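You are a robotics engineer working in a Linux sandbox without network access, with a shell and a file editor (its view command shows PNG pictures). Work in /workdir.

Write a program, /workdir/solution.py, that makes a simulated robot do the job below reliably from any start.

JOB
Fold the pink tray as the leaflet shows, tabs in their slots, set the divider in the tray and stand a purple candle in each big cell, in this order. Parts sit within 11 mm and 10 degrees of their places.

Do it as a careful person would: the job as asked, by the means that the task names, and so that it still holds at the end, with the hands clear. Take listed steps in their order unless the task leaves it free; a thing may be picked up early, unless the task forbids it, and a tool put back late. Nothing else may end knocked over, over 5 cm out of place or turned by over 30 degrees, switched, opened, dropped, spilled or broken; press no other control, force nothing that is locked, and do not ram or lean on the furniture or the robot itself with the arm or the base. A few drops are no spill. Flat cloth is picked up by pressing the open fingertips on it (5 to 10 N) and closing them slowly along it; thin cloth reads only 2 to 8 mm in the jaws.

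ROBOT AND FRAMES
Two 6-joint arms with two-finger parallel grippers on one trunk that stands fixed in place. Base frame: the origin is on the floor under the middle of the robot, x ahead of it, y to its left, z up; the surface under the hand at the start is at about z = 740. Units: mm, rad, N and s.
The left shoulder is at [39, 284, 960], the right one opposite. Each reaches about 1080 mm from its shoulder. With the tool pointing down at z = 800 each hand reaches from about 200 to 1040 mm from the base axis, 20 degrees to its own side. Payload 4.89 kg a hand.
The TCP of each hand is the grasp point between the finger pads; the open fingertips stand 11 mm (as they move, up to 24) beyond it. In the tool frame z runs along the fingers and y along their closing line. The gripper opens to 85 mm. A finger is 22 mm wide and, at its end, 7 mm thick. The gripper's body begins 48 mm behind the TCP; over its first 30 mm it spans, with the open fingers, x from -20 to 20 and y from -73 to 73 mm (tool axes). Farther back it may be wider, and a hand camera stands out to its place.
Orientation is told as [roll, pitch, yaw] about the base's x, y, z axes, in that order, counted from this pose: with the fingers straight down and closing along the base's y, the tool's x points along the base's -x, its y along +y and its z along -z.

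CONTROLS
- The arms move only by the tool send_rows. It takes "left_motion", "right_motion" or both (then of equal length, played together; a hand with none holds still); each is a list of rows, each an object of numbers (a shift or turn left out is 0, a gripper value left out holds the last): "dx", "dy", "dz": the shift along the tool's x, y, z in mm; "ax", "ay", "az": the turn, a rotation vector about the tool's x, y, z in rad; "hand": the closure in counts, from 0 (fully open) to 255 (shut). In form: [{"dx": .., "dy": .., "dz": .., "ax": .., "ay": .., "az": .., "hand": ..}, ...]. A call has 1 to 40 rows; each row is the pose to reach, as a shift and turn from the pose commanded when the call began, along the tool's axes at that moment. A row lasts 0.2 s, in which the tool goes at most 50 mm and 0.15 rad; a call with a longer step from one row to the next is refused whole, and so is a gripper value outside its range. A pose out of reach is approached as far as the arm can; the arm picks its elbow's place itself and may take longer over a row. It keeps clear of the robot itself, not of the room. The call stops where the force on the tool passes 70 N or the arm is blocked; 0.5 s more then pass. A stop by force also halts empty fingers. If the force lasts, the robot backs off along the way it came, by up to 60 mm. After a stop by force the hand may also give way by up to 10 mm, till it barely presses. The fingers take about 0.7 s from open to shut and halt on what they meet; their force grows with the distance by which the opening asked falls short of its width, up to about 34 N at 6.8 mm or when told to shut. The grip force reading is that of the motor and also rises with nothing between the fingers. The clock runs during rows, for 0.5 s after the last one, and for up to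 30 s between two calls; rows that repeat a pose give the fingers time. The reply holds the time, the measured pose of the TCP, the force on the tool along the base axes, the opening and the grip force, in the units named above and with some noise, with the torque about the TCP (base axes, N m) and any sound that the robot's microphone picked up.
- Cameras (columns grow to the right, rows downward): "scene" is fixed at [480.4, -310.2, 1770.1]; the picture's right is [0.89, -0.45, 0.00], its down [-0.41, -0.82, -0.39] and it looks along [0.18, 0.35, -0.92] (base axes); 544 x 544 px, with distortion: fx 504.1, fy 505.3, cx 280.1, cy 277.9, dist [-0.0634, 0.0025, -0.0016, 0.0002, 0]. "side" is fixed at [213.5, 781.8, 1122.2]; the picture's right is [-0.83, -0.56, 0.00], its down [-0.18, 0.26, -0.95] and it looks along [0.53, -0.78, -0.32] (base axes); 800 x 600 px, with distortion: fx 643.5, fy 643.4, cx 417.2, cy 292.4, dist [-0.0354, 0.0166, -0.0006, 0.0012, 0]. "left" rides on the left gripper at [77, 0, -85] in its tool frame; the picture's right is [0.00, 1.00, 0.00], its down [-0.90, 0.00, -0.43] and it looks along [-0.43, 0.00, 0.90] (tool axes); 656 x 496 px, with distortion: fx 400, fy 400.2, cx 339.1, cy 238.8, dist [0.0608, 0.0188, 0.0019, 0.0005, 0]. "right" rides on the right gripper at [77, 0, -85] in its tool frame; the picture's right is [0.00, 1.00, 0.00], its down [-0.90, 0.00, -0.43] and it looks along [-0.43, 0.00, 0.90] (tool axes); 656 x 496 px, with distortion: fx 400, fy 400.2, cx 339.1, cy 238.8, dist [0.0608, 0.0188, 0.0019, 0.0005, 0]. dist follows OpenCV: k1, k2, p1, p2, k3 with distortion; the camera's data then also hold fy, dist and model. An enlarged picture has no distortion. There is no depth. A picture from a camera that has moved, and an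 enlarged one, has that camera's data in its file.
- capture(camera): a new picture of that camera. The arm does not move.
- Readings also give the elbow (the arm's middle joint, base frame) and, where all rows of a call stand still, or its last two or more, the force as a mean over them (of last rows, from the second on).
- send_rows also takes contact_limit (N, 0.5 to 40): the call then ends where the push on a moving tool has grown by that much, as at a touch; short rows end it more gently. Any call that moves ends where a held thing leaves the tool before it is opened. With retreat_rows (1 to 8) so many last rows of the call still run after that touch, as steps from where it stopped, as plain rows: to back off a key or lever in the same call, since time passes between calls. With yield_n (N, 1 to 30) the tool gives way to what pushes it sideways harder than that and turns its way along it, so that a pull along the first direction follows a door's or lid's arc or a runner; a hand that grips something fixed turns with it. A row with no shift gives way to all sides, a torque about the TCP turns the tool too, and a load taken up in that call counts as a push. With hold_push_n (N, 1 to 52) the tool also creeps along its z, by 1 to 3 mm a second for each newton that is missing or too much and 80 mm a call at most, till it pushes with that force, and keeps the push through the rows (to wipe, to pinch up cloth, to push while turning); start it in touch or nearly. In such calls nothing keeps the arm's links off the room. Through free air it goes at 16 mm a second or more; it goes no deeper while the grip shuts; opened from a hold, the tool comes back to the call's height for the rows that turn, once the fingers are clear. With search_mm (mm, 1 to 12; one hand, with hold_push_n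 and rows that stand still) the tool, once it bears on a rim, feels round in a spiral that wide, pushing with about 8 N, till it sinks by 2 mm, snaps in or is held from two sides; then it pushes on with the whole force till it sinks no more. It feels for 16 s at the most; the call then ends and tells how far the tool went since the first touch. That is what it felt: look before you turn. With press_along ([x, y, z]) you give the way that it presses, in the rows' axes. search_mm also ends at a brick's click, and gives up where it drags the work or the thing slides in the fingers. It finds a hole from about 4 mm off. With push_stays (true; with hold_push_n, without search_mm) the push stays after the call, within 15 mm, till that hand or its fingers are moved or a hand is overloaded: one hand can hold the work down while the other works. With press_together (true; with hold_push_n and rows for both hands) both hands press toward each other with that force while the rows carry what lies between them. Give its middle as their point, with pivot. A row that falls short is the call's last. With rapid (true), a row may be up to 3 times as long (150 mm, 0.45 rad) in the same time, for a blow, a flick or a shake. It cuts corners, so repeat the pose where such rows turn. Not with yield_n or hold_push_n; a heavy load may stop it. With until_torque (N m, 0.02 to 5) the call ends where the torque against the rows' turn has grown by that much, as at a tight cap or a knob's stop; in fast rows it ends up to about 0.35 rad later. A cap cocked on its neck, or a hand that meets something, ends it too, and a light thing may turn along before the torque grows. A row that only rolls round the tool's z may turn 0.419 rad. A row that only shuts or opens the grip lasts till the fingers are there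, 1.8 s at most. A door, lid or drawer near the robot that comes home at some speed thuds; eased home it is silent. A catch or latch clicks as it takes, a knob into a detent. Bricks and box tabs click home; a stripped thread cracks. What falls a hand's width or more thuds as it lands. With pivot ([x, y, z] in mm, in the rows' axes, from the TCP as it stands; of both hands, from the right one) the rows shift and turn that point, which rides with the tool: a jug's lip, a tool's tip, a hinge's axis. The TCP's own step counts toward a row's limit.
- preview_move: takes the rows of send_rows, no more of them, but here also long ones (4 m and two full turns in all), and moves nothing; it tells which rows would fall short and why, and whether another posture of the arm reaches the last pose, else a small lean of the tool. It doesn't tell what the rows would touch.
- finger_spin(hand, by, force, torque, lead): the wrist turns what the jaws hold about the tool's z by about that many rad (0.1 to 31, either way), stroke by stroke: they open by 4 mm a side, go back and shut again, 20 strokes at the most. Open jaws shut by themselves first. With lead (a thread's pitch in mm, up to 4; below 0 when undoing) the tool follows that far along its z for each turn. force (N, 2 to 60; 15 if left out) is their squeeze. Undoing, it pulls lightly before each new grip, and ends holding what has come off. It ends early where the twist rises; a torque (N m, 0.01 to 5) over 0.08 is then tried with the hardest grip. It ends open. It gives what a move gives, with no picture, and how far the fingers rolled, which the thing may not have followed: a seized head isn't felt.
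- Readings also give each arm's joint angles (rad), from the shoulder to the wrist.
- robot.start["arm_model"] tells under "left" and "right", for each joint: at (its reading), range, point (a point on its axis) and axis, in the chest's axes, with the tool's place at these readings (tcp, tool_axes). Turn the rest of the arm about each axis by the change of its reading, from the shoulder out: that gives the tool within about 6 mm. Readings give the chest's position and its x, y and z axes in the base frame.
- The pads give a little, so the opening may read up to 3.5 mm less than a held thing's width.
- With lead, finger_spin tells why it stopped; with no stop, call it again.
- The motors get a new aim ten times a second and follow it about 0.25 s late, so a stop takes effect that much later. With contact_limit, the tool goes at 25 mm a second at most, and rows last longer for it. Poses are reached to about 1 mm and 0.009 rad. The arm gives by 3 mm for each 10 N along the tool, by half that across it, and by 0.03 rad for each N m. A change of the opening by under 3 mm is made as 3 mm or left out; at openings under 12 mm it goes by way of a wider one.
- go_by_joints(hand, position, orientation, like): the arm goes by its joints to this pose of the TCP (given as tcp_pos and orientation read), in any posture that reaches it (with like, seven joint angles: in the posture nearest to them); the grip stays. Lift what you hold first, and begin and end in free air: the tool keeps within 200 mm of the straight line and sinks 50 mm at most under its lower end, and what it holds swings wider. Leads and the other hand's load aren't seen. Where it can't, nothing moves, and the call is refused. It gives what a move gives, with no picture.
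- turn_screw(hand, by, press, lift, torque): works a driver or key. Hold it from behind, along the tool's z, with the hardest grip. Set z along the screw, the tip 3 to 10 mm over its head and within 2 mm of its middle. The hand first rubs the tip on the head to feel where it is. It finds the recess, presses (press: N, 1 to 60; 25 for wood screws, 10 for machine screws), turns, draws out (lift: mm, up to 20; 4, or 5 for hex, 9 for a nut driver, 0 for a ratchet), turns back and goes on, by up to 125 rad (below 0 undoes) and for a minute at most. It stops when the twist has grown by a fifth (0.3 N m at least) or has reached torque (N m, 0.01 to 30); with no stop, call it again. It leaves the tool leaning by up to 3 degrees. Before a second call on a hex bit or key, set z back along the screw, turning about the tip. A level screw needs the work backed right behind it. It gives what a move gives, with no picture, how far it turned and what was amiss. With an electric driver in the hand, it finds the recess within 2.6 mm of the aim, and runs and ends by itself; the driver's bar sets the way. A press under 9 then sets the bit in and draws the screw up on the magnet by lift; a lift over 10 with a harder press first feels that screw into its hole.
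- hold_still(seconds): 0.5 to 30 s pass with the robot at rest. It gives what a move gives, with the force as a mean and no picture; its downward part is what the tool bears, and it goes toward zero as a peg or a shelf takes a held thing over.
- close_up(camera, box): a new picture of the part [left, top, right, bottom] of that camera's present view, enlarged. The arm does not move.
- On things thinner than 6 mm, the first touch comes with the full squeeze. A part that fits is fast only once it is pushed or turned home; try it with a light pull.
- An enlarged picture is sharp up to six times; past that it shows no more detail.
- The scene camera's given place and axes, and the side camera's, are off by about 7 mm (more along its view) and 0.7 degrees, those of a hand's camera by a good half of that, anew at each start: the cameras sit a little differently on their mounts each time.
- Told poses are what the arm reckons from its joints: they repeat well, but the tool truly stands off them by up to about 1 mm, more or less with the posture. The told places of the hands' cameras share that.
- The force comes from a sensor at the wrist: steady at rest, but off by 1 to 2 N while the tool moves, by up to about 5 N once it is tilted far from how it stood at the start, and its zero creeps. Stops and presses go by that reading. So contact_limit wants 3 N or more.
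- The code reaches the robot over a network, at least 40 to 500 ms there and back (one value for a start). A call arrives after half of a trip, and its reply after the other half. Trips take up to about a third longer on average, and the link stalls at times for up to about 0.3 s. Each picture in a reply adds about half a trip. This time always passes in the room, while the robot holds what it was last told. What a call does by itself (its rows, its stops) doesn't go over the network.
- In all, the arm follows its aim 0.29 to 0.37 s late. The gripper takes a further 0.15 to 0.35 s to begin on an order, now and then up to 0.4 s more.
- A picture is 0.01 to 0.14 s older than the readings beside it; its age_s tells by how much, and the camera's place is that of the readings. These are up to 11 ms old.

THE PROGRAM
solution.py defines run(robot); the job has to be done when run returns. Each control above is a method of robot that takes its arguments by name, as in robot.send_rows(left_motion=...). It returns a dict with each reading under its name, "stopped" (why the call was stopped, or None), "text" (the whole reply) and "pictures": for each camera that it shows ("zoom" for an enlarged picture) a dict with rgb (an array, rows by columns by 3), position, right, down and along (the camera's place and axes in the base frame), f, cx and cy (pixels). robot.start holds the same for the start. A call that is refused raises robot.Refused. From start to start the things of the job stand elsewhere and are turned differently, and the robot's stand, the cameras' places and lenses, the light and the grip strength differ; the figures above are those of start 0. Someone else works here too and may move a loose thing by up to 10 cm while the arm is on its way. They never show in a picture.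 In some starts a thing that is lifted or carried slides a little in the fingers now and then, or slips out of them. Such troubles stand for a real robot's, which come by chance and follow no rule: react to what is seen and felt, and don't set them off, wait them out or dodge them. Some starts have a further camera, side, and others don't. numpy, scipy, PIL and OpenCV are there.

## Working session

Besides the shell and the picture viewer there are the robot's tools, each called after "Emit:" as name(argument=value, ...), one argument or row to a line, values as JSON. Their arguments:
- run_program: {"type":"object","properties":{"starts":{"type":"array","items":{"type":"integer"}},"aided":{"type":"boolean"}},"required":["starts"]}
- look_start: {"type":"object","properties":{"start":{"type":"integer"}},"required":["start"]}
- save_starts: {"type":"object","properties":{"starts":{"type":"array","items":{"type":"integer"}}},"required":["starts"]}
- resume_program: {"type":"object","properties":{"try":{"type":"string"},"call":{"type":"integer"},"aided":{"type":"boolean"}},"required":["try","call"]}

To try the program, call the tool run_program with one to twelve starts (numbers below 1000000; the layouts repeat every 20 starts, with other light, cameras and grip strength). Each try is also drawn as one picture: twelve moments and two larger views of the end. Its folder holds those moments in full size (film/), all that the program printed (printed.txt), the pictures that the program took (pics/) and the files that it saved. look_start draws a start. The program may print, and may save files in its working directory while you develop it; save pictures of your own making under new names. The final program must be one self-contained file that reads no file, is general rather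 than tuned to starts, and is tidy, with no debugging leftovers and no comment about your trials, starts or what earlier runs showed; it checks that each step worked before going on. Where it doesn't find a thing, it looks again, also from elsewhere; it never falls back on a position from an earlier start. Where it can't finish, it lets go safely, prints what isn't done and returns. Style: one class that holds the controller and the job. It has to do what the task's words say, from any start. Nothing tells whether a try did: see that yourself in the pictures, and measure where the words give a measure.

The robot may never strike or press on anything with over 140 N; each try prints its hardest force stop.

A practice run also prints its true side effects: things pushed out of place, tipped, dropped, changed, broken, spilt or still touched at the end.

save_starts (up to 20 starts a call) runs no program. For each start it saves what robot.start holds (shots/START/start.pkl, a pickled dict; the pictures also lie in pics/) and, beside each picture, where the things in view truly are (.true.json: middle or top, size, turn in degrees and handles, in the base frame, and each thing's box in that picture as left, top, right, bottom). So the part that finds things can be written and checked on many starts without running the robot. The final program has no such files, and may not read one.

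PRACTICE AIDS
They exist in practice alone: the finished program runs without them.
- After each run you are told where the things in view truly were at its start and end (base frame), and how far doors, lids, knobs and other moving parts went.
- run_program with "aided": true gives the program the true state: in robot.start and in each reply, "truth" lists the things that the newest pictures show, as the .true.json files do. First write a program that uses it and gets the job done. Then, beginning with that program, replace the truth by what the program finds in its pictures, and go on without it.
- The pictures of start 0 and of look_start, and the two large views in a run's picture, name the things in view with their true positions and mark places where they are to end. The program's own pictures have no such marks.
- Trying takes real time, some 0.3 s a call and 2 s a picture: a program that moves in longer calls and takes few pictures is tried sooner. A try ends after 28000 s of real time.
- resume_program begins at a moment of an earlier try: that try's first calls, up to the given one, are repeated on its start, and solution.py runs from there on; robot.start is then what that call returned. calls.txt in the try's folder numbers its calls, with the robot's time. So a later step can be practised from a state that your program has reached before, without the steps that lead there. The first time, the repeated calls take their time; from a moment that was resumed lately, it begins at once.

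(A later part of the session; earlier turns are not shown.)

```bash
cd /workdir; ls; wc -l src/*; cat src/00_head.py src/10_geom.py src/15_move.py
```

```text
__pycache__
dev
pics
runs
shots
solution.py
src
start0
   95 src/00_head.py
   83 src/10_geom.py
  154 src/15_move.py
  284 src/20_see.py
  150 src/30_prepare.py
  180 src/40_fold.py
  271 src/50_pack.py
   59 src/90_run.py
 1276 total
"""Folds the pink tray, sets the divider in it and stands a purple candle in each big cell.

Lengths are in mm, angles in rad, forces in N. The tray's own frame has u along its length,
v across it and z up from the table. The far end is +u, the left wall +v.
"""
import itertools
import re

import cv2
import numpy as np
from scipy import ndimage
from scipy.optimize import least_squares
from scipy.spatial.transform import Rotation

DEG = np.pi / 180
UP = np.array([0.0, 0.0, 1.0])
TABLE = 740.0

# The robot.
SIDE = {'left': 1, 'right': -1}
HAND = {1: 'left', -1: 'right'}
TOOL_DOWN = np.diag([-1.0, 1.0, -1.0])
CAMERA_ON_TOOL = np.array([77.0, 0.0, -85.0])
CAMERA_PITCH = 25.5 * DEG
WRIST_BEHIND_TCP = 242.0
WRIST_OFFSET, WRIST_LINK, ARM_LENGTH = 133.0, 100.0, 817.0
OPEN = 85.2
OPENINGS = [0.0, 21.2, 42.3, 64.4, 75.0, OPEN]
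COUNTS = [255, 192, 128, 64, 31, 0]
TIP_BEYOND_TCP = [24.0, 24.3, 22.2, 18.1, 15.0, 11.1]
FINGER_HALF_WIDTH = 11.0
FINGER_THICKNESS = 7.0
# Boxes (x, y and z ranges in the tool frame) round the gripper's body, the wrist and the camera.
HAND_BOXES = [((-20, 20), (-73, 73), (-78, -48)), ((-38, 38), (-45, 45), (-160, -78)),
              ((-55, 55), (-55, 55), (-300, -160)), ((50, 102), (-30, 30), (-115, -68))]
UPRIGHT_REACH = 890.0

# The card: hinge lines, panel lengths and the outline of an ear (along it, up the wall).
WALL_HINGE, WALL_HEIGHT = 56.0, 46.6
EAR_HINGE = 83.3
EAR = [(0, 1.5), (51.6, 1.5), (51.6, 29), (27.7, 42.5), (0, 44.5)]
END_HINGE, END_HEIGHT, END_TOP, END_INNER = 86.0, 46.7, 5.0, 44.6
# Where each fold's angle stands in the card's state [x, y, yaw, angles ...].
WALL_AT = {1: 3, -1: 4}
EAR_AT = {(1, 1): 5, (1, -1): 6, (-1, 1): 7, (-1, -1): 8}
END_AT = {1: 9, -1: 10}
ROLL_AT = {1: 11, -1: 12}

# The way (u of the leading finger's back, z, opening) that rolls an end wall up and over, and
# the way that then turns its inner wall down between the closing fingers.
ROLL_OVER = [(179, 4, 0), (165, 12, 0), (150, 20, 0), (136, 26, 0), (124.5, 39, 0), (113, 48, 0), (100, 53.5, 0), (86, 55, 0),
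             (72, 54, 0), (70, 54, 28), (68, 53, 55), (60, 44, 55), (54, 37, 50)]
TURN_DOWN = [(50, 32, 40), (49, 22, 33), (49, 6, 32), (56, 6, 25), (62, 6, 19), (67, 6, 14), (72.3, 6, 8.5)]
# Places (u, v) beside the flat card that fingers and cameras need while they fold it.
ELBOW_ROOM = [(u, v) for u, v in ((0, 150), (25, 140), (140, 110), (205, 25)) for u in (u, -u) for v in (v, -v)] + [(235, 0)]

# The finished tray, the divider and the board.
FLOOR, RIM = 2.0, 49.0
CELLS = (53.5, 0.0, -53.5)
DIVIDER_HALF = np.array([77.0, 52.3, 8.5])
STRIP_AT, STRIP_HALF = 25.6, 1.5
BOARD_HEIGHT = 13.0

# A candle, from its middle: the outline as (height, radius), its foot and the blossom's yellow heart.
CANDLE = [(-14.0, 18.7), (13.0, 19.5), (17.0, 17.5)]
CANDLE_WIDTH, CANDLE_FOOT, CANDLE_HEART = 39.0, 15.0, 17.0
# The tool may be this far off a candle's axis and still stand it in its cell.
NEARLY_ALONG = 12 * DEG

# The map of the table, and the wood's colour as (ln R/G, ln B/G).
CELL = 2.0
MAP_X, MAP_Y = np.arange(300, 1040, CELL), np.arange(-620, 760, CELL)
WOOD = np.array([0.30, -0.35])


class TrayJob:
    """The controller of both arms, their cameras and the steps of the job."""

    def __init__(self, robot):
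        self.robot = robot
        self.state = robot.start
        self.aim = {hand: self.pose(hand) for hand in SIDE}
        self.mount = {hand: np.zeros(6) for hand in SIDE}
        self.base = {hand: np.add(self.state['chest position'], self.state['arm_model'][hand]['point'][0]) for hand in SIDE}
        self.clicks = 0
        self.carrier = None
        self.card = np.zeros(13)
        self.slack = np.zeros(13)
        self.divider = None
        self.divider_offset = None
        self.candles = []
        self.room = None
        self.relief = None
        self.table_edge = None

    # ------------------------------------------------------------------ geometry

    @staticmethod
    def turn(vector):
        return Rotation.from_rotvec(vector).as_matrix()

    @staticmethod
    def toward(heading):
        return np.array([np.cos(heading), np.sin(heading), 0.0])

    @staticmethod
    def wrap(angle, period=2 * np.pi):
        return (angle + period / 2) % period - period / 2

    @staticmethod
    def tip_length(opening):
        return np.interp(opening, OPENINGS, TIP_BEYOND_TCP)

    def gripper_boxes(self, opening):
        """Corners of boxes, in the tool frame, that enclose the fingers and their links."""
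        tip, gap = self.tip_length(opening), opening / 2
        boxes = []
        for side in (1, -1):
            boxes.append([(x, side * y, z) for x in (-12, 12) for y in (gap - 1, gap + 9) for z in (tip - 40, tip + 1)])
            boxes.append([(x, side * y, z) for x in (-19, 19) for y, z in (
                (gap - 1, tip - 34), (gap + 14, tip - 30), (min(gap + 42, 73), -45), (0, -48))])
        return np.array(boxes, float)

    def card_faces(self, card):
        """The panels of the card in the given state."""
        faces = [[(u, v, 1) for u, v in ((-END_HINGE, -WALL_HINGE), (END_HINGE, -WALL_HINGE),
                                         (END_HINGE, WALL_HINGE), (-END_HINGE, WALL_HINGE))]]
        for side in (1, -1):
            c, s = np.cos(card[WALL_AT[side]]), np.sin(card[WALL_AT[side]])
            panels = [[(-EAR_HINGE, 0, 0), (EAR_HINGE, 0, 0), (EAR_HINGE, WALL_HEIGHT, 0), (-EAR_HINGE, WALL_HEIGHT, 0)]]
            for end in (1, -1):
                fold = card[EAR_AT[side, end]]
                panels.append([(end * (EAR_HINGE + a * np.cos(fold)), up, a * np.sin(fold)) for a, up in EAR])
            faces += [[(u, side * (WALL_HINGE + up * c + (1 - inward) * s), 1 + up * s + inward * c) for u, up, inward in panel]
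                      for panel in panels]
        for end in (1, -1):
            u, z, angle = END_HINGE + np.sin(card[END_AT[end]]), 1.0, card[END_AT[end]]
            for length, near, far in ((END_HEIGHT, 56, 56), (END_TOP, 55, 54), (END_INNER, 53.5, 50.5)):
                u2, z2 = u + length * np.cos(angle), z + length * np.sin(angle)
                faces.append([(end * u, -near, z), (end * u, near, z), (end * u2, far, z2), (end * u2, -far, z2)])
                u, z, angle = u2, z2, angle + card[ROLL_AT[end]]
        axes, origin = self.turn(card[2] * UP), np.array([card[0], card[1], TABLE])
        return [origin + np.array(face) @ axes.T for face in faces]

    # The pose of a loose thing is [x, y, z, yaw, tilt about x, tilt about y].

    def axes_of(self, thing):
        return self.turn([thing[4], thing[5], 0]) @ self.turn(thing[3] * UP)

    def as_pose(self, middle, axes):
        tilt = self.tilt_onto(axes[:, 2])
        along = self.turn(-tilt) @ axes[:, 0]
        return np.r_[middle, np.arctan2(along[1], along[0]), tilt[:2]]

    @staticmethod
    def tilt_onto(axis):
        """The rotation vector that takes the upright onto the axis."""
        tilt = np.cross(UP, axis)
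        return tilt * np.arccos(np.clip(axis[2], -1, 1)) / max(np.linalg.norm(tilt), 1e-9)

    def candle_faces(self, candle):
        around = np.linspace(0, 2 * np.pi, 20, endpoint=False)
        rings = [candle[:3] + np.c_[radius * np.cos(around), radius * np.sin(around), np.full(20, height)] @ self.axes_of(candle).T
                 for height, radius in CANDLE]
        return [rings[0], rings[-1]] + [np.array([a[k - 1], a[k], b[k], b[k - 1]])
                                        for a, b in zip(rings, rings[1:]) for k in range(20)]

    def divider_faces(self, divider):
        """The eight sides, then the four top edges, of the divider's strips."""
        sides, tops = [], []
        for way, at in itertools.product((0, 1), (STRIP_AT, -STRIP_AT)):
            half, top, order = DIVIDER_HALF[way], DIVIDER_HALF[2], [way, 1 - way, 2]
            for b in (at - STRIP_HALF, at + STRIP_HALF):
                sides.append(np.array([(-half, b, -top), (half, b, -top), (half, b, top), (-half, b, top)])[:, order])
            tops.append(np.array([(a * half, at + b * STRIP_HALF, top)
                                  for a, b in ((-1, -1), (1, -1), (1, 1), (-1, 1))])[:, order])
        return divider[:3] + np.array(sides + tops) @ self.axes_of(divider).T

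    # ------------------------------------------------------------------ motion
    # A waypoint is (TCP position, tool axes, opening or None, mm per row on the way there).

    def pose(self, hand):
        axes = Rotation.from_euler('xyz', self.state[hand + '_orientation']).as_matrix() @ TOOL_DOWN
        return np.array(self.state[hand + '_tcp_pos'], float), axes

    def opening(self, hand):
        return self.state[hand + '_grip_width']

    def force(self, hand):
        return np.array(self.state[hand + '_contact_force'], float)

    def attitude(self, heading, lean=0.0):
        """Tool axes with the camera on the side `heading` and the wrist leaning toward that side."""
        return self.turn(lean * np.cross(UP, self.toward(heading))) @ self.turn((heading + np.pi) * UP) @ TOOL_DOWN

    def bearing(self, hand, position):
        arm = position - self.base[hand]
        return np.arctan2(arm[1], arm[0])

    def arm_heading(self, hand, wrist):
        """Where the arm's plane points with the wrist at that place. The camera cannot turn to that side."""
        radius = max(np.linalg.norm((wrist - self.base[hand])[:2]), WRIST_OFFSET)
        return self.bearing(hand, wrist) + SIDE[hand] * np.arcsin(WRIST_OFFSET / radius)

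    def lean_and_heading(self, hand, position, axes):
        """A pose's lean as a rotation vector, and its heading counted on from the arm's."""
        lean = self.tilt_onto(-axes[:, 2])
        camera_side = self.turn(-lean) @ axes[:, 0]
        dead = self.arm_heading(hand, position - WRIST_BEHIND_TCP * axes[:, 2])
        return lean, dead + (np.arctan2(camera_side[1], camera_side[0]) - dead) % (2 * np.pi)

    def in_reach(self, hand, position, axes):
        """Whether the arm's length and the wrist's turn allow the pose."""
        wrist = position - WRIST_BEHIND_TCP * axes[:, 2]
        across = self.toward(self.arm_heading(hand, wrist) + np.pi / 2)
        link = np.cross(axes[:, 2], across)
        link /= np.linalg.norm(link)
        arm = wrist - WRIST_LINK * link - self.base[hand]
        return np.linalg.norm(arm - across * (arm @ across)) < ARM_LENGTH - 10 and axes[:, 0] @ link < np.cos(12 * DEG)

    def interpolate(self, hand, waypoints, stride=1):
        """One (position, axes, opening) for each row on the way through the waypoints."""
        position, axes = self.aim[hand]
        poses = []
        for target, target_axes, opening, pace in waypoints:
            lean, heading = self.lean_and_heading(hand, position, axes)
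            target_lean, target_heading = self.lean_and_heading(hand, target, target_axes)
            roll = target_heading - heading
            if abs(self.wrap(roll)) < 10 * DEG:
                roll = self.wrap(roll)
            count = int(max(np.linalg.norm(target - position) / pace,
                            (abs(roll) + np.linalg.norm(target_lean - lean)) / 0.14) / stride) + 1
            for t in np.arange(1, count + 1) / count:
                poses.append((position + t * (target - position),
                              self.turn(lean + t * (target_lean - lean)) @ self.attitude(heading + t * roll), opening))
            position, axes = target, target_axes
        return poses

    def rows(self, hand, poses):
        origin, frame = self.aim[hand]
        rows = []
        for position, axes, opening in poses:
            values = np.r_[(position - origin) @ frame, Rotation.from_matrix(frame.T @ axes).as_rotvec()]
            rows.append(dict(zip(('dx', 'dy', 'dz', 'ax', 'ay', 'az'), map(float, values))))
            if opening is not None:
                rows[-1]['hand'] = float(np.interp(opening, OPENINGS, COUNTS))
        return rows

    def move(self, paths, **options):
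        """Takes each hand through its waypoints. Returns why the robot ended early, or None."""
        poses = {hand: self.interpolate(hand, waypoints) for hand, waypoints in paths.items()}
        length, done = max(map(len, poses.values())), 0
        while done < length:
            part = {hand: [path[min(k, len(path) - 1)] for k in range(done, min(done + 40, length))]
                    for hand, path in poses.items()}
            self.state = self.robot.send_rows(**{hand + '_motion': self.rows(hand, part[hand]) for hand in part}, **options)
            self.clicks += self.state['text'].count('click')
            reason = self.state['stopped'] or ('a pose was out of reach' if 'out of reach' in self.state['text'] else None)
            if not reason:
                self.aim.update({hand: part[hand][-1][:2] for hand in part})
                done += 40
                continue
            meant, self.aim = self.aim, {hand: self.pose(hand) for hand in SIDE}
            row = re.search(r'row (\d+).*left the tool', reason)
            if self.carrier and 'left the tool' in reason:
                self.carrier = None
                raise RuntimeError('it slipped out of the fingers')
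            if options or not row:
                return reason
            # Card that springs off the fingers stops both arms; the rest of the way and the other's press go on.
            for hand in SIDE:
                later = poses.get(hand, [meant[hand] + (None,)])
                later = later[min(done + int(row[1]), len(later) - 1):]
                poses[hand] = self.interpolate(hand, [later[0] + (25,)]) + later[1:]
            length, done = max(map(len, poses.values())), 0
        return None

    def go(self, hand, *waypoints, rest=0):
        """Like move, for one hand, where ending early is a fault. Rests for some rows at the end."""
        self.go_both({hand: list(waypoints) + [waypoints[-1]] * rest})

    def go_both(self, paths):
        reason = self.move(paths)
        if reason:
            raise RuntimeError(reason)

    def can_reach(self, hand, *waypoints):
        poses = self.interpolate(hand, [(position, axes, None, 40) for position, axes, _, _ in waypoints], stride=5)
        return 'fall short' not in self.robot.preview_move(**{hand + '_motion': self.rows(hand, poses)})['text']

    def rise(self, hand, height, opening=None, pace=25):
        """Takes the hand straight up till its fingertips are that high over the table."""
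        position, axes = self.aim[hand]
        missing = TABLE + height - position[2] - self.tip_length(0) * axes[2, 2]
        if missing > 1:
            self.move({hand: [(position + missing * UP, axes, opening, pace)]})

    def viewpoint(self, target, heading, distance, slant=CAMERA_PITCH, opening=OPEN):
        """The waypoint from which the hand's camera looks at the target, that far from straight down."""
        axes = self.attitude(heading, slant - CAMERA_PITCH)
        eye = target + distance * (np.sin(slant) * self.toward(heading) + np.cos(slant) * UP)
        return eye - axes @ CAMERA_ON_TOOL, axes, opening, 45

    def look(self, hand, waypoint):
        self.go(hand, waypoint, rest=1)
        return self.capture(hand)

    def look_around(self, hand, target, distance, ahead=0.0):
        """Three pictures of the target: from both sides, as far round as the arm reaches, and from the front."""
        behind = self.bearing(hand, target) + np.pi
        for swing, slant in ((85 * DEG, CAMERA_PITCH), (55 * DEG, 35 * DEG), (35 * DEG, 45 * DEG)):
            headings = behind + SIDE[hand] * swing * np.array([-1, 0, 1])
            posts = [self.viewpoint(target - ahead * self.toward(heading), heading, distance, slant) for heading in headings]
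            if self.can_reach(hand, *posts):
                return [self.look(hand, post) for post in posts]
        raise RuntimeError('it is out of reach')

    def park(self, hand, busy_y):
        """Takes the hand out of the way of the other one, which will work at busy_y."""
        side = SIDE[hand]
        self.rise(hand, 120)
        y = side * np.clip(side * busy_y + 380, 300, 660)
        self.go(hand, (np.array([430, y, TABLE + 280]), self.attitude(np.pi), OPEN, 45))

    def on_card(self, u, v, z=0.0):
        return np.r_[self.card[:2], TABLE] + self.turn(self.card[2] * UP) @ [u, v, z]

    def tip_at(self, u, v, z, heading, opening=0.0, lean=0.0, pace=40):
        """The waypoint that has the point between the fingertips at (u, v, z) of the tray."""
        axes = self.attitude(self.card[2] + heading, lean)
        return self.on_card(u, v, z) - self.tip_length(opening) * axes[:, 2], axes, opening, pace
```

```bash
cd /workdir; cat src/20_see.py src/30_prepare.py
```

```text
    # ------------------------------------------------------------------ pictures

    def capture(self, camera):
        return self.prepare(camera, self.robot.capture(camera=camera)['pictures'][camera])

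    def prepare(self, camera, picture):
        """A picture with its colour classes; the hand's own fingers are left out."""
        view = {key: picture[key] for key in ('f', 'fy', 'cx', 'cy', 'dist')}
        view.update(camera=camera, position=np.array(picture['position'], float),
                    axes=np.array([picture['right'], picture['down'], picture['along']], float).T)
        rgb = cv2.GaussianBlur(picture['rgb'].astype(np.float32), (0, 0), 0.8) + 2
        tint = np.log(rgb[..., [0, 2]] / rgb[..., [1]]) - WOOD.astype(np.float32)
        hidden = np.uint8(rgb.max(axis=2) < 30)
        position, axes = self.pose(camera)
        for box in self.gripper_boxes(self.opening(camera)):
            cv2.fillConvexPoly(hidden, cv2.convexHull(np.int32(self.project(view, position + box @ axes.T))), 1)
        seen = cv2.dilate(hidden, np.ones((7, 7))) == 0
        woody = seen & (np.abs(tint).max(axis=2) < 0.17)
        if woody.mean() > 0.05:
            tint -= np.median(tint[woody], axis=0)
        red, blue = tint[..., 0], tint[..., 1]
        view['wood'] = seen & (np.abs(red) < 0.16) & (np.abs(blue) < 0.2)
        view['pink'] = seen & (np.abs(red - 0.2) < 0.3) & (np.abs(blue - 0.39) < 0.16)
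        view['yellow'] = seen & (blue < -0.3) & (red < 0.15)
        view['not wood'] = np.where(seen, np.clip((blue - 0.04) / 0.3, 0, 1), np.nan).astype(np.float32)
        foreign = cv2.morphologyEx(np.uint8((red < -0.14) & (blue > 0.15) | (blue > 0.6)), cv2.MORPH_OPEN, np.ones((5, 5)))
        view['card'] = np.where(foreign, np.nan, view['not wood'])
        view['not pink'] = np.where(seen & (blue < 0.6), np.clip((0.46 - red - blue) / 0.32, 0, 1), np.nan).astype(np.float32)
        view['purple'] = np.where(seen, np.clip((blue - 0.48) / 0.22, 0, 1) * (red > -0.2), np.nan).astype(np.float32)
        return view

    def eye(self, view, mount=None):
        """The camera's place and axes, corrected for how it sits on its mount."""
        mount = self.mount[view['camera']] if mount is None else mount
        return view['position'] + view['axes'] @ mount[:3], view['axes'] @ self.turn(mount[3:])

    def project(self, view, points, mount=None):
        position, axes = self.eye(view, mount)
        local = (points - position) @ axes
        depth = np.maximum(local[..., 2], 1.0)
        x, y = np.clip(local[..., 0] / depth, -1.4, 1.4), np.clip(local[..., 1] / depth, -1.4, 1.4)
        k1, k2, p1, p2, k3 = view['dist']
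        r2 = x * x + y * y
        gain = 1 + r2 * (k1 + r2 * (k2 + r2 * k3))
        return np.stack([view['cx'] + view['f'] * (x * gain + 2 * p1 * x * y + p2 * (r2 + 2 * x * x)),
                         view['cy'] + view['fy'] * (y * gain + 2 * p2 * x * y + p1 * (r2 + 2 * y * y))], axis=-1)

    @staticmethod
    def sample(image, pixels):
        """The image at the given pixels, NaN outside it."""
        values = ndimage.map_coordinates(np.asarray(image, np.float32), [pixels[..., 1].ravel(), pixels[..., 0].ravel()],
                                         order=1, cval=np.nan)
        return values.reshape(pixels.shape[:-1])

    def from_above(self, view, image, height):
        """The image laid onto the map, at a height over the table."""
        x, y = np.meshgrid(MAP_X, MAP_Y, indexing='ij')
        return self.sample(image, self.project(view, np.dstack([x, y, np.full_like(x, TABLE + height)])))

    def paint(self, view, faces, cover=()):
        """The pixels that the faces fill, less those of the covering faces."""
        mask = np.zeros(view['wood'].shape, np.uint8)
        for value, group in ((255, faces), (0, cover)):
            for face in group:
                cv2.fillPoly(mask, [np.int32(np.round(16 * self.project(view, face)))], value, shift=4)
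        return mask.astype(np.float32) / 255

    def step_along(self, image, pixels, normals, reach):
        """How far along each normal the image steps from high to low: NaN where it doesn't, inf where hidden."""
        offsets = np.arange(-reach - 3, reach + 3.1, 0.5)
        profile = self.sample(image, pixels[:, None] + offsets[None, :, None] * normals[:, None])
        windows = np.lib.stride_tricks.sliding_window_view(profile, 13, axis=1)
        kernel = np.array([1, 2, 3, 4, 4, 3, 0, -3, -4, -4, -3, -2, -1]) / 17
        step, offsets = windows @ kernel, offsets[6:-6]
        hidden = np.isnan(step[:, len(offsets) // 2])
        step = np.nan_to_num(step)
        best = np.clip(np.argmax(step * (1 - 0.3 * np.abs(offsets) / (reach + 6)), axis=1), 1, len(offsets) - 2)
        before, peak, after = (step[np.arange(len(step)), best + k] for k in (-1, 0, 1))
        found = offsets[best] + np.clip(0.25 * (before - after) / np.minimum(before - 2 * peak + after, -1e-6), -1, 1)
        return np.where(peak > 0.3, found, np.where(hidden, np.inf, np.nan))

    def fit(self, views, shape, image, start, spread, reaches=(14, 7, 3, 3), covering=0, calibrate=False):
        """Fits a shape's outline to the edges in the pictures.

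        shape(values) gives its faces, of which the last `covering` only hide the others. Values with
        a spread are free; with `calibrate`, the last six are the camera's mount. Returns the values
        and the share of the outline that lies on an edge.
        """
        start, spread = np.array(start, float), np.array(spread, float)
        values, free, share = start.copy(), spread > 0, 0.0
        faces = shape(start)
        drawn = len(faces) - covering
        first, blend = 0, []
        for face in faces[:drawn]:
            for i in range(len(face)):
                j = (i + 1) % len(face)
                count = int(np.linalg.norm(face[j] - face[i]) / 4) + 1
                blend += [(first + i, first + j, (k + 0.5) / count) for k in range(count)]
            first += len(face)
        a, b, t = (np.array(column) for column in zip(*blend))

        def outline(values):
            corners = np.concatenate(shape(values))
            return corners[a] + (corners[b] - corners[a]) * t[:, None]

        def misfit(steps):
            trial = start.copy()
            trial[free] += steps * spread[free]
            points, mount = outline(trial), trial[-6:] if calibrate else None
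            gaps = [((self.project(view, points[index], mount) - target) * normal).sum(axis=1)
                    for view, index, target, normal in matches]
            return np.concatenate(gaps + [steps])

        for reach in reaches:
            matches, visible = [], 0
            faces, points = shape(values), outline(values)
            for view in views:
                mask = cv2.GaussianBlur(self.paint(view, faces[:drawn], faces[drawn:]), (0, 0), 1.2)
                pixels = self.project(view, points)
                slope = np.stack([self.sample(mask, pixels - d) - self.sample(mask, pixels + d) for d in np.eye(2)], axis=1)
                strength = np.linalg.norm(slope, axis=1)
                index = np.flatnonzero((strength > 0.42) & (np.abs(self.sample(mask, pixels) - 0.55) < 0.3))
                normal = slope[index] / strength[index, None]
                offset = self.step_along(view[image], pixels[index], normal, reach)
                found = np.isfinite(offset)
                visible += np.sum(~np.isinf(offset))
                matches.append((view, index[found], pixels[index[found]] + offset[found, None] * normal[found], normal[found]))
            if sum(len(match[1]) for match in matches) < 12:
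                return values, 0.0
            result = least_squares(misfit, ((values - start)[free] / spread[free]), loss='cauchy',
                                   f_scale=max(0.7, reach / 4), max_nfev=12)
            values[free] = start[free] + result.x * spread[free]
            if calibrate:
                self.mount[views[0]['camera']] = values[-6:].copy()
            share = np.sum(np.abs(result.fun[:-free.sum()]) < reach / 2) / (visible + 10)
        return values, share

    def best_match(self, evidence, template, yaws):
        """Where on the map, and at which yaw, the template matches the evidence best."""
        best = (-np.inf, None)
        for yaw in yaws:
            score = cv2.filter2D(np.float32(evidence), -1, np.float32(template(yaw)), borderType=cv2.BORDER_CONSTANT)
            i, j = np.unravel_index(np.argmax(score), score.shape)
            if score[i, j] > best[0]:
                best = (score[i, j], np.array([MAP_X[i], MAP_Y[j], yaw]))
        return best[1]

    @staticmethod
    def stencil(polygons, half):
        """Polygons about the origin, drawn on a square piece of the map."""
        image = np.zeros((2 * half + 1, 2 * half + 1), np.uint8)
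        for polygon in polygons:
            cv2.fillPoly(image, [np.int32(np.round(16 * (polygon[:, 1::-1] / CELL + half)))], 1, shift=4)
        return image

    # ------------------------------------------------------------------ finding the things

    def search_card(self, views):
        """The card's rough place anywhere on the map, folded as far as it is known to be."""
        flat = not self.card[3:].any()
        views = views if flat else views[:1]
        evidence = sum(np.nan_to_num(self.from_above(view, 1.0 * view['pink'] - view['wood'], 1)) for view in views)
        eye = self.eye(views[0])[0]

        def template(yaw):
            faces = self.card_faces(np.r_[self.card[:2], yaw, self.card[3:]])
            shadows = [eye + (face - eye) * (eye[2] - TABLE - 1) / (eye[2] - face[:, 2:]) for face in faces]
            inside = self.stencil([shadow[:, :2] - self.card[:2] for shadow in shadows], 115)
            return 2.0 * inside - cv2.dilate(inside, np.ones((15, 15)))

        yaws = np.arange(-90, 90, 5) * DEG if flat else self.card[2] + np.arange(-60, 61, 5) * DEG
        return self.best_match(np.clip(evidence, -1, 1), template, yaws)

    def search_divider(self, view):
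        """The divider's rough place and yaw in one picture, from the thin lines that its strips make."""
        image = self.from_above(view, view['not wood'], BOARD_HEIGHT + 2 * DIVIDER_HALF[2])
        known = cv2.erode(np.uint8(np.isfinite(image)), np.ones((7, 7)))
        image = np.nan_to_num(image)
        tops = cv2.morphologyEx(image, cv2.MORPH_BLACKHAT, np.ones((5, 5)))
        sides = cv2.morphologyEx(image, cv2.MORPH_TOPHAT, np.ones((7, 7)))

        def template(yaw):
            lines = np.float32(self.stencil(self.divider_faces(np.array([0, 0, 0, yaw, 0, 0]))[8:], 55))
            return cv2.GaussianBlur(lines, (0, 0), 1.2) - cv2.GaussianBlur(lines, (0, 0), 6)

        return self.best_match(known * np.clip(tops + 0.5 * sides, 0, 0.5), template, np.arange(-90, 90, 3) * DEG)

    def find_divider(self, views):
        """The divider's pose and how well it agrees with the pictures."""
        fits = []
        for view in views:
            x, y, yaw = self.search_divider(view)
            eye = self.eye(view)[0]
            seen = np.array([x, y, TABLE + BOARD_HEIGHT + 2 * DIVIDER_HALF[2]])
            for sunk in (0, BOARD_HEIGHT / 2, BOARD_HEIGHT):
                top = seen + (seen - eye) * sunk / (eye[2] - seen[2])
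                fits.append(self.fit_divider(views, np.r_[top - DIVIDER_HALF[2] * UP, yaw, 0, 0]))
        return max(fits, key=lambda fit: fit[1])

    def fit_divider(self, views, guess, spread=(10, 10, 4, 0.1, 0.1, 0.1), reaches=(8, 5, 3, 3)):
        return self.fit(views, self.divider_faces, 'not wood', guess, spread, reaches, covering=4)

    def fit_card(self, views):
        """Refines the card's pose and the angles of its bent folds. Returns how well it fits."""
        reaches = (14, 7, 3, 3) if self.mount[views[0]['camera']].any() else (14, 10, 8)
        self.card, share = self.fit(views, self.card_faces, 'card', self.card, np.r_[15, 15, 0.1, self.slack[3:]], reaches)
        return share

    def find_card(self, views):
        self.card[:3] = self.search_card(views)
        return self.fit_card(views)

    def track_card(self, views):
        """Follows the card from where it was last, and searches for it if it isn't there."""
        before = self.card.copy()
        share = self.fit_card(views)
        if share < 0.7:
            nearby, self.card = self.card, before
            other = self.find_card(views)
            if other > share:
                return other
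            self.card = nearby
        return share

    def read_folds(self, views, joints, choices):
        """Sets the joints to those of the choices that explain the pictures best; the first wins a tie."""
        scores = []
        for angles in choices:
            self.card[joints] = np.array(angles) * DEG
            scores.append(sum(np.sum(self.paint(view, self.card_faces(self.card)) * (1.0 * view['pink'] - view['wood']))
                              for view in views))
        scores[0] += 150
        self.card[joints] = np.array(choices[np.argmax(scores)]) * DEG
        self.slack[joints] = (5 if np.argmax(scores) == 0 else 10) * DEG * self.card[joints].any()

    def search_candles(self, views):
        """The rough middles of the candles: the places that the pictures agree to be purple."""
        height = BOARD_HEIGHT + CANDLE_FOOT - 2
        layers = np.array([self.from_above(view, view['purple'], height) for view in views])
        purple = np.uint8(np.nansum(layers, axis=0) > 0.45 * np.isfinite(layers).sum(axis=0))
        depth = CELL * ndimage.distance_transform_edt(cv2.morphologyEx(purple, cv2.MORPH_CLOSE, np.ones((5, 5))))
        depth, middles = cv2.GaussianBlur(depth, (0, 0), 1.5) * (self.relief < RIM + 10), []
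        while depth.max() > 7:
            i, j = np.unravel_index(np.argmax(depth), depth.shape)
            middles.append(np.array([MAP_X[i], MAP_Y[j], TABLE + height]))
            cv2.circle(depth, (int(j), int(i)), int(33 / CELL), 0, -1)
        return middles

    def heart_seen(self, view, middle):
        """The pixel of the yellow heart of the candle at that place, or None."""
        pixels = np.argwhere(view['yellow'])[:, ::-1]
        size = view['f'] * 24 / np.linalg.norm(middle - self.eye(view)[0])
        pixels = pixels[np.linalg.norm(pixels - self.project(view, middle), axis=1) < size]
        return pixels.mean(axis=0) if len(pixels) > 0.004 * size ** 2 else None

    def heart_doubt(self, views, candle):
        """How much the yellow in the pictures speaks against that pose, from 0 to 1."""
        axis, doubts = self.axes_of(candle)[:, 2], []
        for view in views:
            sight = self.eye(view)[0] - candle[:3]
            facing, pixel = axis @ sight / np.linalg.norm(sight), self.heart_seen(view, candle[:3])
            if pixel is None:
                doubts.append(facing / 0.35)
            else:
                off = np.linalg.norm(self.project(view, candle[:3] + CANDLE_HEART * axis) - pixel) * np.linalg.norm(sight) / view['f']
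                doubts.append(max(off / 12, -facing / 0.2))
        return np.mean(np.clip(doubts, 0, 1))

    def fit_candle(self, views, guess, spread=(6, 6, 6, 0, 0.3, 0.3), reaches=(12, 6, 3, 3)):
        candle, share = self.fit(views, self.candle_faces, 'purple', guess, spread, reaches)
        return candle, share - self.heart_doubt(views, candle)

    def find_candle(self, views, middle):
        """The pose of the candle near that place, standing, leaning or lying, and how well it fits."""
        middle = self.fit_candle(views, np.r_[middle, 0, 0, 0], (10, 10, 10, 0, 0, 0), (25, 15))[0][:3]
        tilts = [(0, 0)] + list(itertools.product((30, 60, 90, 125, 165), range(0, 360, 20)))
        guesses = [np.r_[middle, 0, tilt * DEG * self.toward((heading + 90) * DEG)[:2]] for tilt, heading in tilts]

        def mismatch(guess):
            masks = [(self.paint(view, self.candle_faces(guess)), np.nan_to_num(view['purple'], nan=0.5)) for view in views]
            return self.heart_doubt(views, guess) - 4 * np.mean([np.sum(mask * purple) / mask.sum() for mask, purple in masks])

        return max((self.fit_candle(views, guess) for guess in sorted(guesses, key=mismatch)[:5]), key=lambda fit: fit[1])

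    # ------------------------------------------------------------------ getting ready

    def survey(self, widely=False):
        """Looks the table over: finds the card, the divider and the candles, and maps the free room."""
        views = []

        def post(hand, near, apart):
            return np.array([near, 50 + SIDE[hand] * apart, TABLE + 370]), self.attitude(np.pi), OPEN, 45

        for hand in SIDE:
            self.rise(hand, 120)
        inner = min(SIDE, key=lambda hand: SIDE[hand] * (self.aim[hand][0][1] - 50))
        self.go(inner, post(inner, 470, 210))
        for near, apart in ((470, 210), (630, 210), (550, 370)):
            self.go_both({hand: [post(hand, near, apart)] * 2 for hand in SIDE})
            views += [self.capture(hand) for hand in SIDE]
            if len(views) > (4 if widely else 2) and any(self.track_card(views[first::2]) > 0.4 for first in (0, 1)):
                break
        else:
            raise RuntimeError('the card was not found')
        if self.divider_offset is None:
            self.divider = max((self.find_divider(views[first::2]) for first in (0, 1)), key=lambda fit: fit[1])[0]
        self.map_table(views)
        self.candles = self.search_candles(views)
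        return views

    def map_table(self, views):
        """Maps how far each place is from anything but the card, and how high things stand."""
        free = cv2.medianBlur(np.uint8(np.any([self.from_above(view, view['wood'], 0) > 0.5 for view in views], axis=0)), 5)
        self.table_edge = MAP_X[ndimage.percentile_filter(np.where(free.any(axis=0), free.argmax(axis=0), len(MAP_X) - 1), 20, 200)]
        on_table = np.any([np.isfinite(self.from_above(view, view['not wood'], 0)) for view in views], axis=0) & free.any(axis=0)
        free[MAP_X[:, None] < self.table_edge + 12] = 1
        tray = self.footprint(self.card_faces(self.card))
        divider = self.footprint(self.divider_faces(self.divider)[8:]) * (self.divider_offset is None)
        free |= cv2.dilate(tray, np.ones((21, 21) if self.card[3:].any() else (11, 11)))
        free &= 1 - divider
        self.room = CELL * (ndimage.distance_transform_edt(free) - ndimage.distance_transform_edt(1 - free))

        # Of the large things, the board lies within the wood; the leaflet slopes up from its far border.
        large = cv2.morphologyEx(1 - free, cv2.MORPH_OPEN, cv2.getStructuringElement(cv2.MORPH_ELLIPSE, (29, 29)))
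        beyond = ~ndimage.binary_fill_holes(1 - large) & on_table & (MAP_X[:, None] > 760)
        slope = np.minimum(2.5 * CELL * np.cumsum(beyond, axis=0), 280)
        walls = cv2.dilate(tray, np.ones((3, 3))) - cv2.erode(tray, np.ones((7, 7)))
        self.relief = np.max([cv2.dilate(np.maximum((BOARD_HEIGHT + 1) * large, slope), np.ones((9, 9))), RIM * walls,
                              (FLOOR + 2 * DIVIDER_HALF[2] * (self.divider_offset is not None)) * tray], axis=0)

    @staticmethod
    def footprint(faces):
        image = np.zeros((len(MAP_X), len(MAP_Y)), np.uint8)
        for face in faces:
            cv2.fillPoly(image, [np.int32((face[:, 1::-1] - [MAP_Y[0], MAP_X[0]]) / CELL)], 1)
        return image

    @staticmethod
    def on_map(layer, points):
        i = np.clip((points[..., 0] - MAP_X[0]) / CELL, 0, len(MAP_X) - 1).astype(int)
        j = np.clip((points[..., 1] - MAP_Y[0]) / CELL, 0, len(MAP_Y) - 1).astype(int)
        return layer[i, j]

    def inside_edge(self, points):
        return points[..., 0] - np.interp(points[..., 1], MAP_Y, self.table_edge)

    def room_around(self, poses, outline):
        """The least room round an outline, for each of the poses [x, y, yaw]."""
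        c, s = np.cos(poses[..., 2:]), np.sin(poses[..., 2:])
        u, v = np.transpose(outline)
        points = np.stack([poses[..., :1] + c * u - s * v, poses[..., 1:2] + s * u + c * v], axis=-1)
        return self.on_map(self.room, points).min(axis=-1)

    @staticmethod
    def card_outline():
        corners = np.array([(0, 103), (111, 100), (135, 85), (135, 56), (183, 51), (183, 0)], float)
        quarter = np.concatenate([np.linspace(a, b, 4, endpoint=False) for a, b in zip(corners, corners[1:])] + [corners[-1:]])
        return np.concatenate([quarter * signs for signs in itertools.product((1, -1), repeat=2)])

    def folding_fault(self, poses):
        """By how much the poses lack room for folding; 0 or less where they have it."""
        room = self.room_around(poses, np.r_[self.card_outline(), ELBOW_ROOM])
        return np.maximum(8 - room, 105 - self.inside_edge(poses))

    def work_place(self):
        """The pose for folding: lengthwise ahead, with room round it, as near the middle as may be."""
        poses = np.stack(np.meshgrid(np.arange(530, 700, 5.0), np.arange(0, 420, 5.0), 0.0), axis=-1).reshape(-1, 3)
        cost = 20 * np.maximum(self.folding_fault(poses) + 10, 0) + np.abs(poses[:, 1] - 60) + 0.6 * np.abs(poses[:, 0] - 590)
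        return poses[np.argmin(cost)]

    def plan_slide(self, goal):
        """Poses along which the card slides to the goal without touching anything."""
        yaw = self.wrap(self.card[2], np.pi)
        starts = [np.r_[self.card[:2], angle] for angle in (yaw, yaw - np.copysign(np.pi, yaw)) if abs(angle) < 125 * DEG]
        best, t = (np.inf, None), np.linspace(0, 1, 9)[1:, None]
        for start in starts:
            grid = np.meshgrid(np.arange(520, 740, 15.0), np.arange(0, 520, 20.0), np.linspace(0, start[2], 5))
            via = np.r_[[(start + goal) / 2], np.stack(grid, axis=-1).reshape(-1, 3)][:, None]
            paths = np.concatenate([start + t * (via - start), via + t * (goal - via)], axis=1)
            length = sum(np.linalg.norm(leg * [1, 1, 110], axis=-1)[:, 0] for leg in (via - start, goal - via))
            lack = np.maximum(np.maximum(12 - self.room_around(paths, self.card_outline()), 70 - self.inside_edge(paths)), 0)
            cost = length + 3 * lack.sum(axis=1)
            if cost.min() < best[0]:
                best = (cost.min(), np.r_[[start], paths[np.argmin(cost)]])
        return best[1]

    def slide_card(self, path):
        """Presses on the card with both open fingertips and slides it along the first part of the path."""
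        travelled = np.r_[0, np.cumsum(np.linalg.norm(np.diff(path, axis=0) * [1, 1, 110], axis=1))]
        u, heading = (110, np.pi) if not self.card[3:].any() else (0, np.pi / 2)
        self.card[:3] = path[0]
        self.go('left', self.tip_at(u, 0, 110, heading, 70), self.tip_at(u, 0, 70, heading, 70))
        if self.move({'left': [self.tip_at(u, 0, 8, heading, 70, pace=10)]}, contact_limit=8):
            return self.rise('left', 110)
        waypoints = [self.tip_at(u, 0, -3, heading, 70, pace=3)] * 2
        for distance in np.linspace(0, min(travelled[-1], 170), 9)[1:]:
            self.card[:3] = [np.interp(distance, travelled, column) for column in path.T]
            waypoints.append(self.tip_at(u, 0, -3, heading, 70, pace=9))
        self.move({'left': waypoints + waypoints[-1:]})
        self.rise('left', 110)

    def lay_out_card(self):
        """Slides the card to the work place, looking anew before each stroke."""
        goal = self.work_place()
        self.park('right', min(goal[1], self.card[1]) - 100)
        for _ in range(10):
            view = self.look('left', self.viewpoint(self.on_card(0, 0) + [40, 0, 0], np.pi, 430))
            if self.track_card([view]) < 0.4:
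                raise RuntimeError('the card was lost from sight')
            if not self.card[3:].any():
                self.card[2] = self.wrap(self.card[2], np.pi)
            if np.linalg.norm(self.card[:2] - goal[:2]) < 10 and abs(self.card[2]) < 3 * DEG:
                return
            self.slide_card(self.plan_slide(goal))

    def watch_post(self, side):
        """Where the hand on that side looks at the tray from, between the folds."""
        return self.viewpoint(self.on_card(0, -side * 25), self.card[2] + side * np.pi / 2, 380, 45 * DEG)

    def calibrate(self, hand):
        """Finds how the hand's camera sits on its mount, from pictures of the flat card from all round."""
        side = SIDE[hand]
        self.park(HAND[-side], self.card[1] - side * 80)
        for _ in range(3):
            views = self.look_around(hand, self.on_card(0, 0), 280, ahead=25) + [self.look(hand, self.watch_post(side))]
            spread = np.r_[20, 20, 0.1, np.zeros(10), [4] * 3, [0.5 * DEG] * 3]
            values, share = self.fit(views, lambda values: self.card_faces(values[:13]), 'card',
                                     np.r_[self.card, np.zeros(6)], spread, (20, 10, 5, 3, 3), calibrate=True)
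            if share > 0.7:
                self.card = values[:13]
                return
            self.mount[hand] = np.zeros(6)
            self.track_card(views[-1:])
        raise RuntimeError(f'the {hand} camera could not be calibrated')
```

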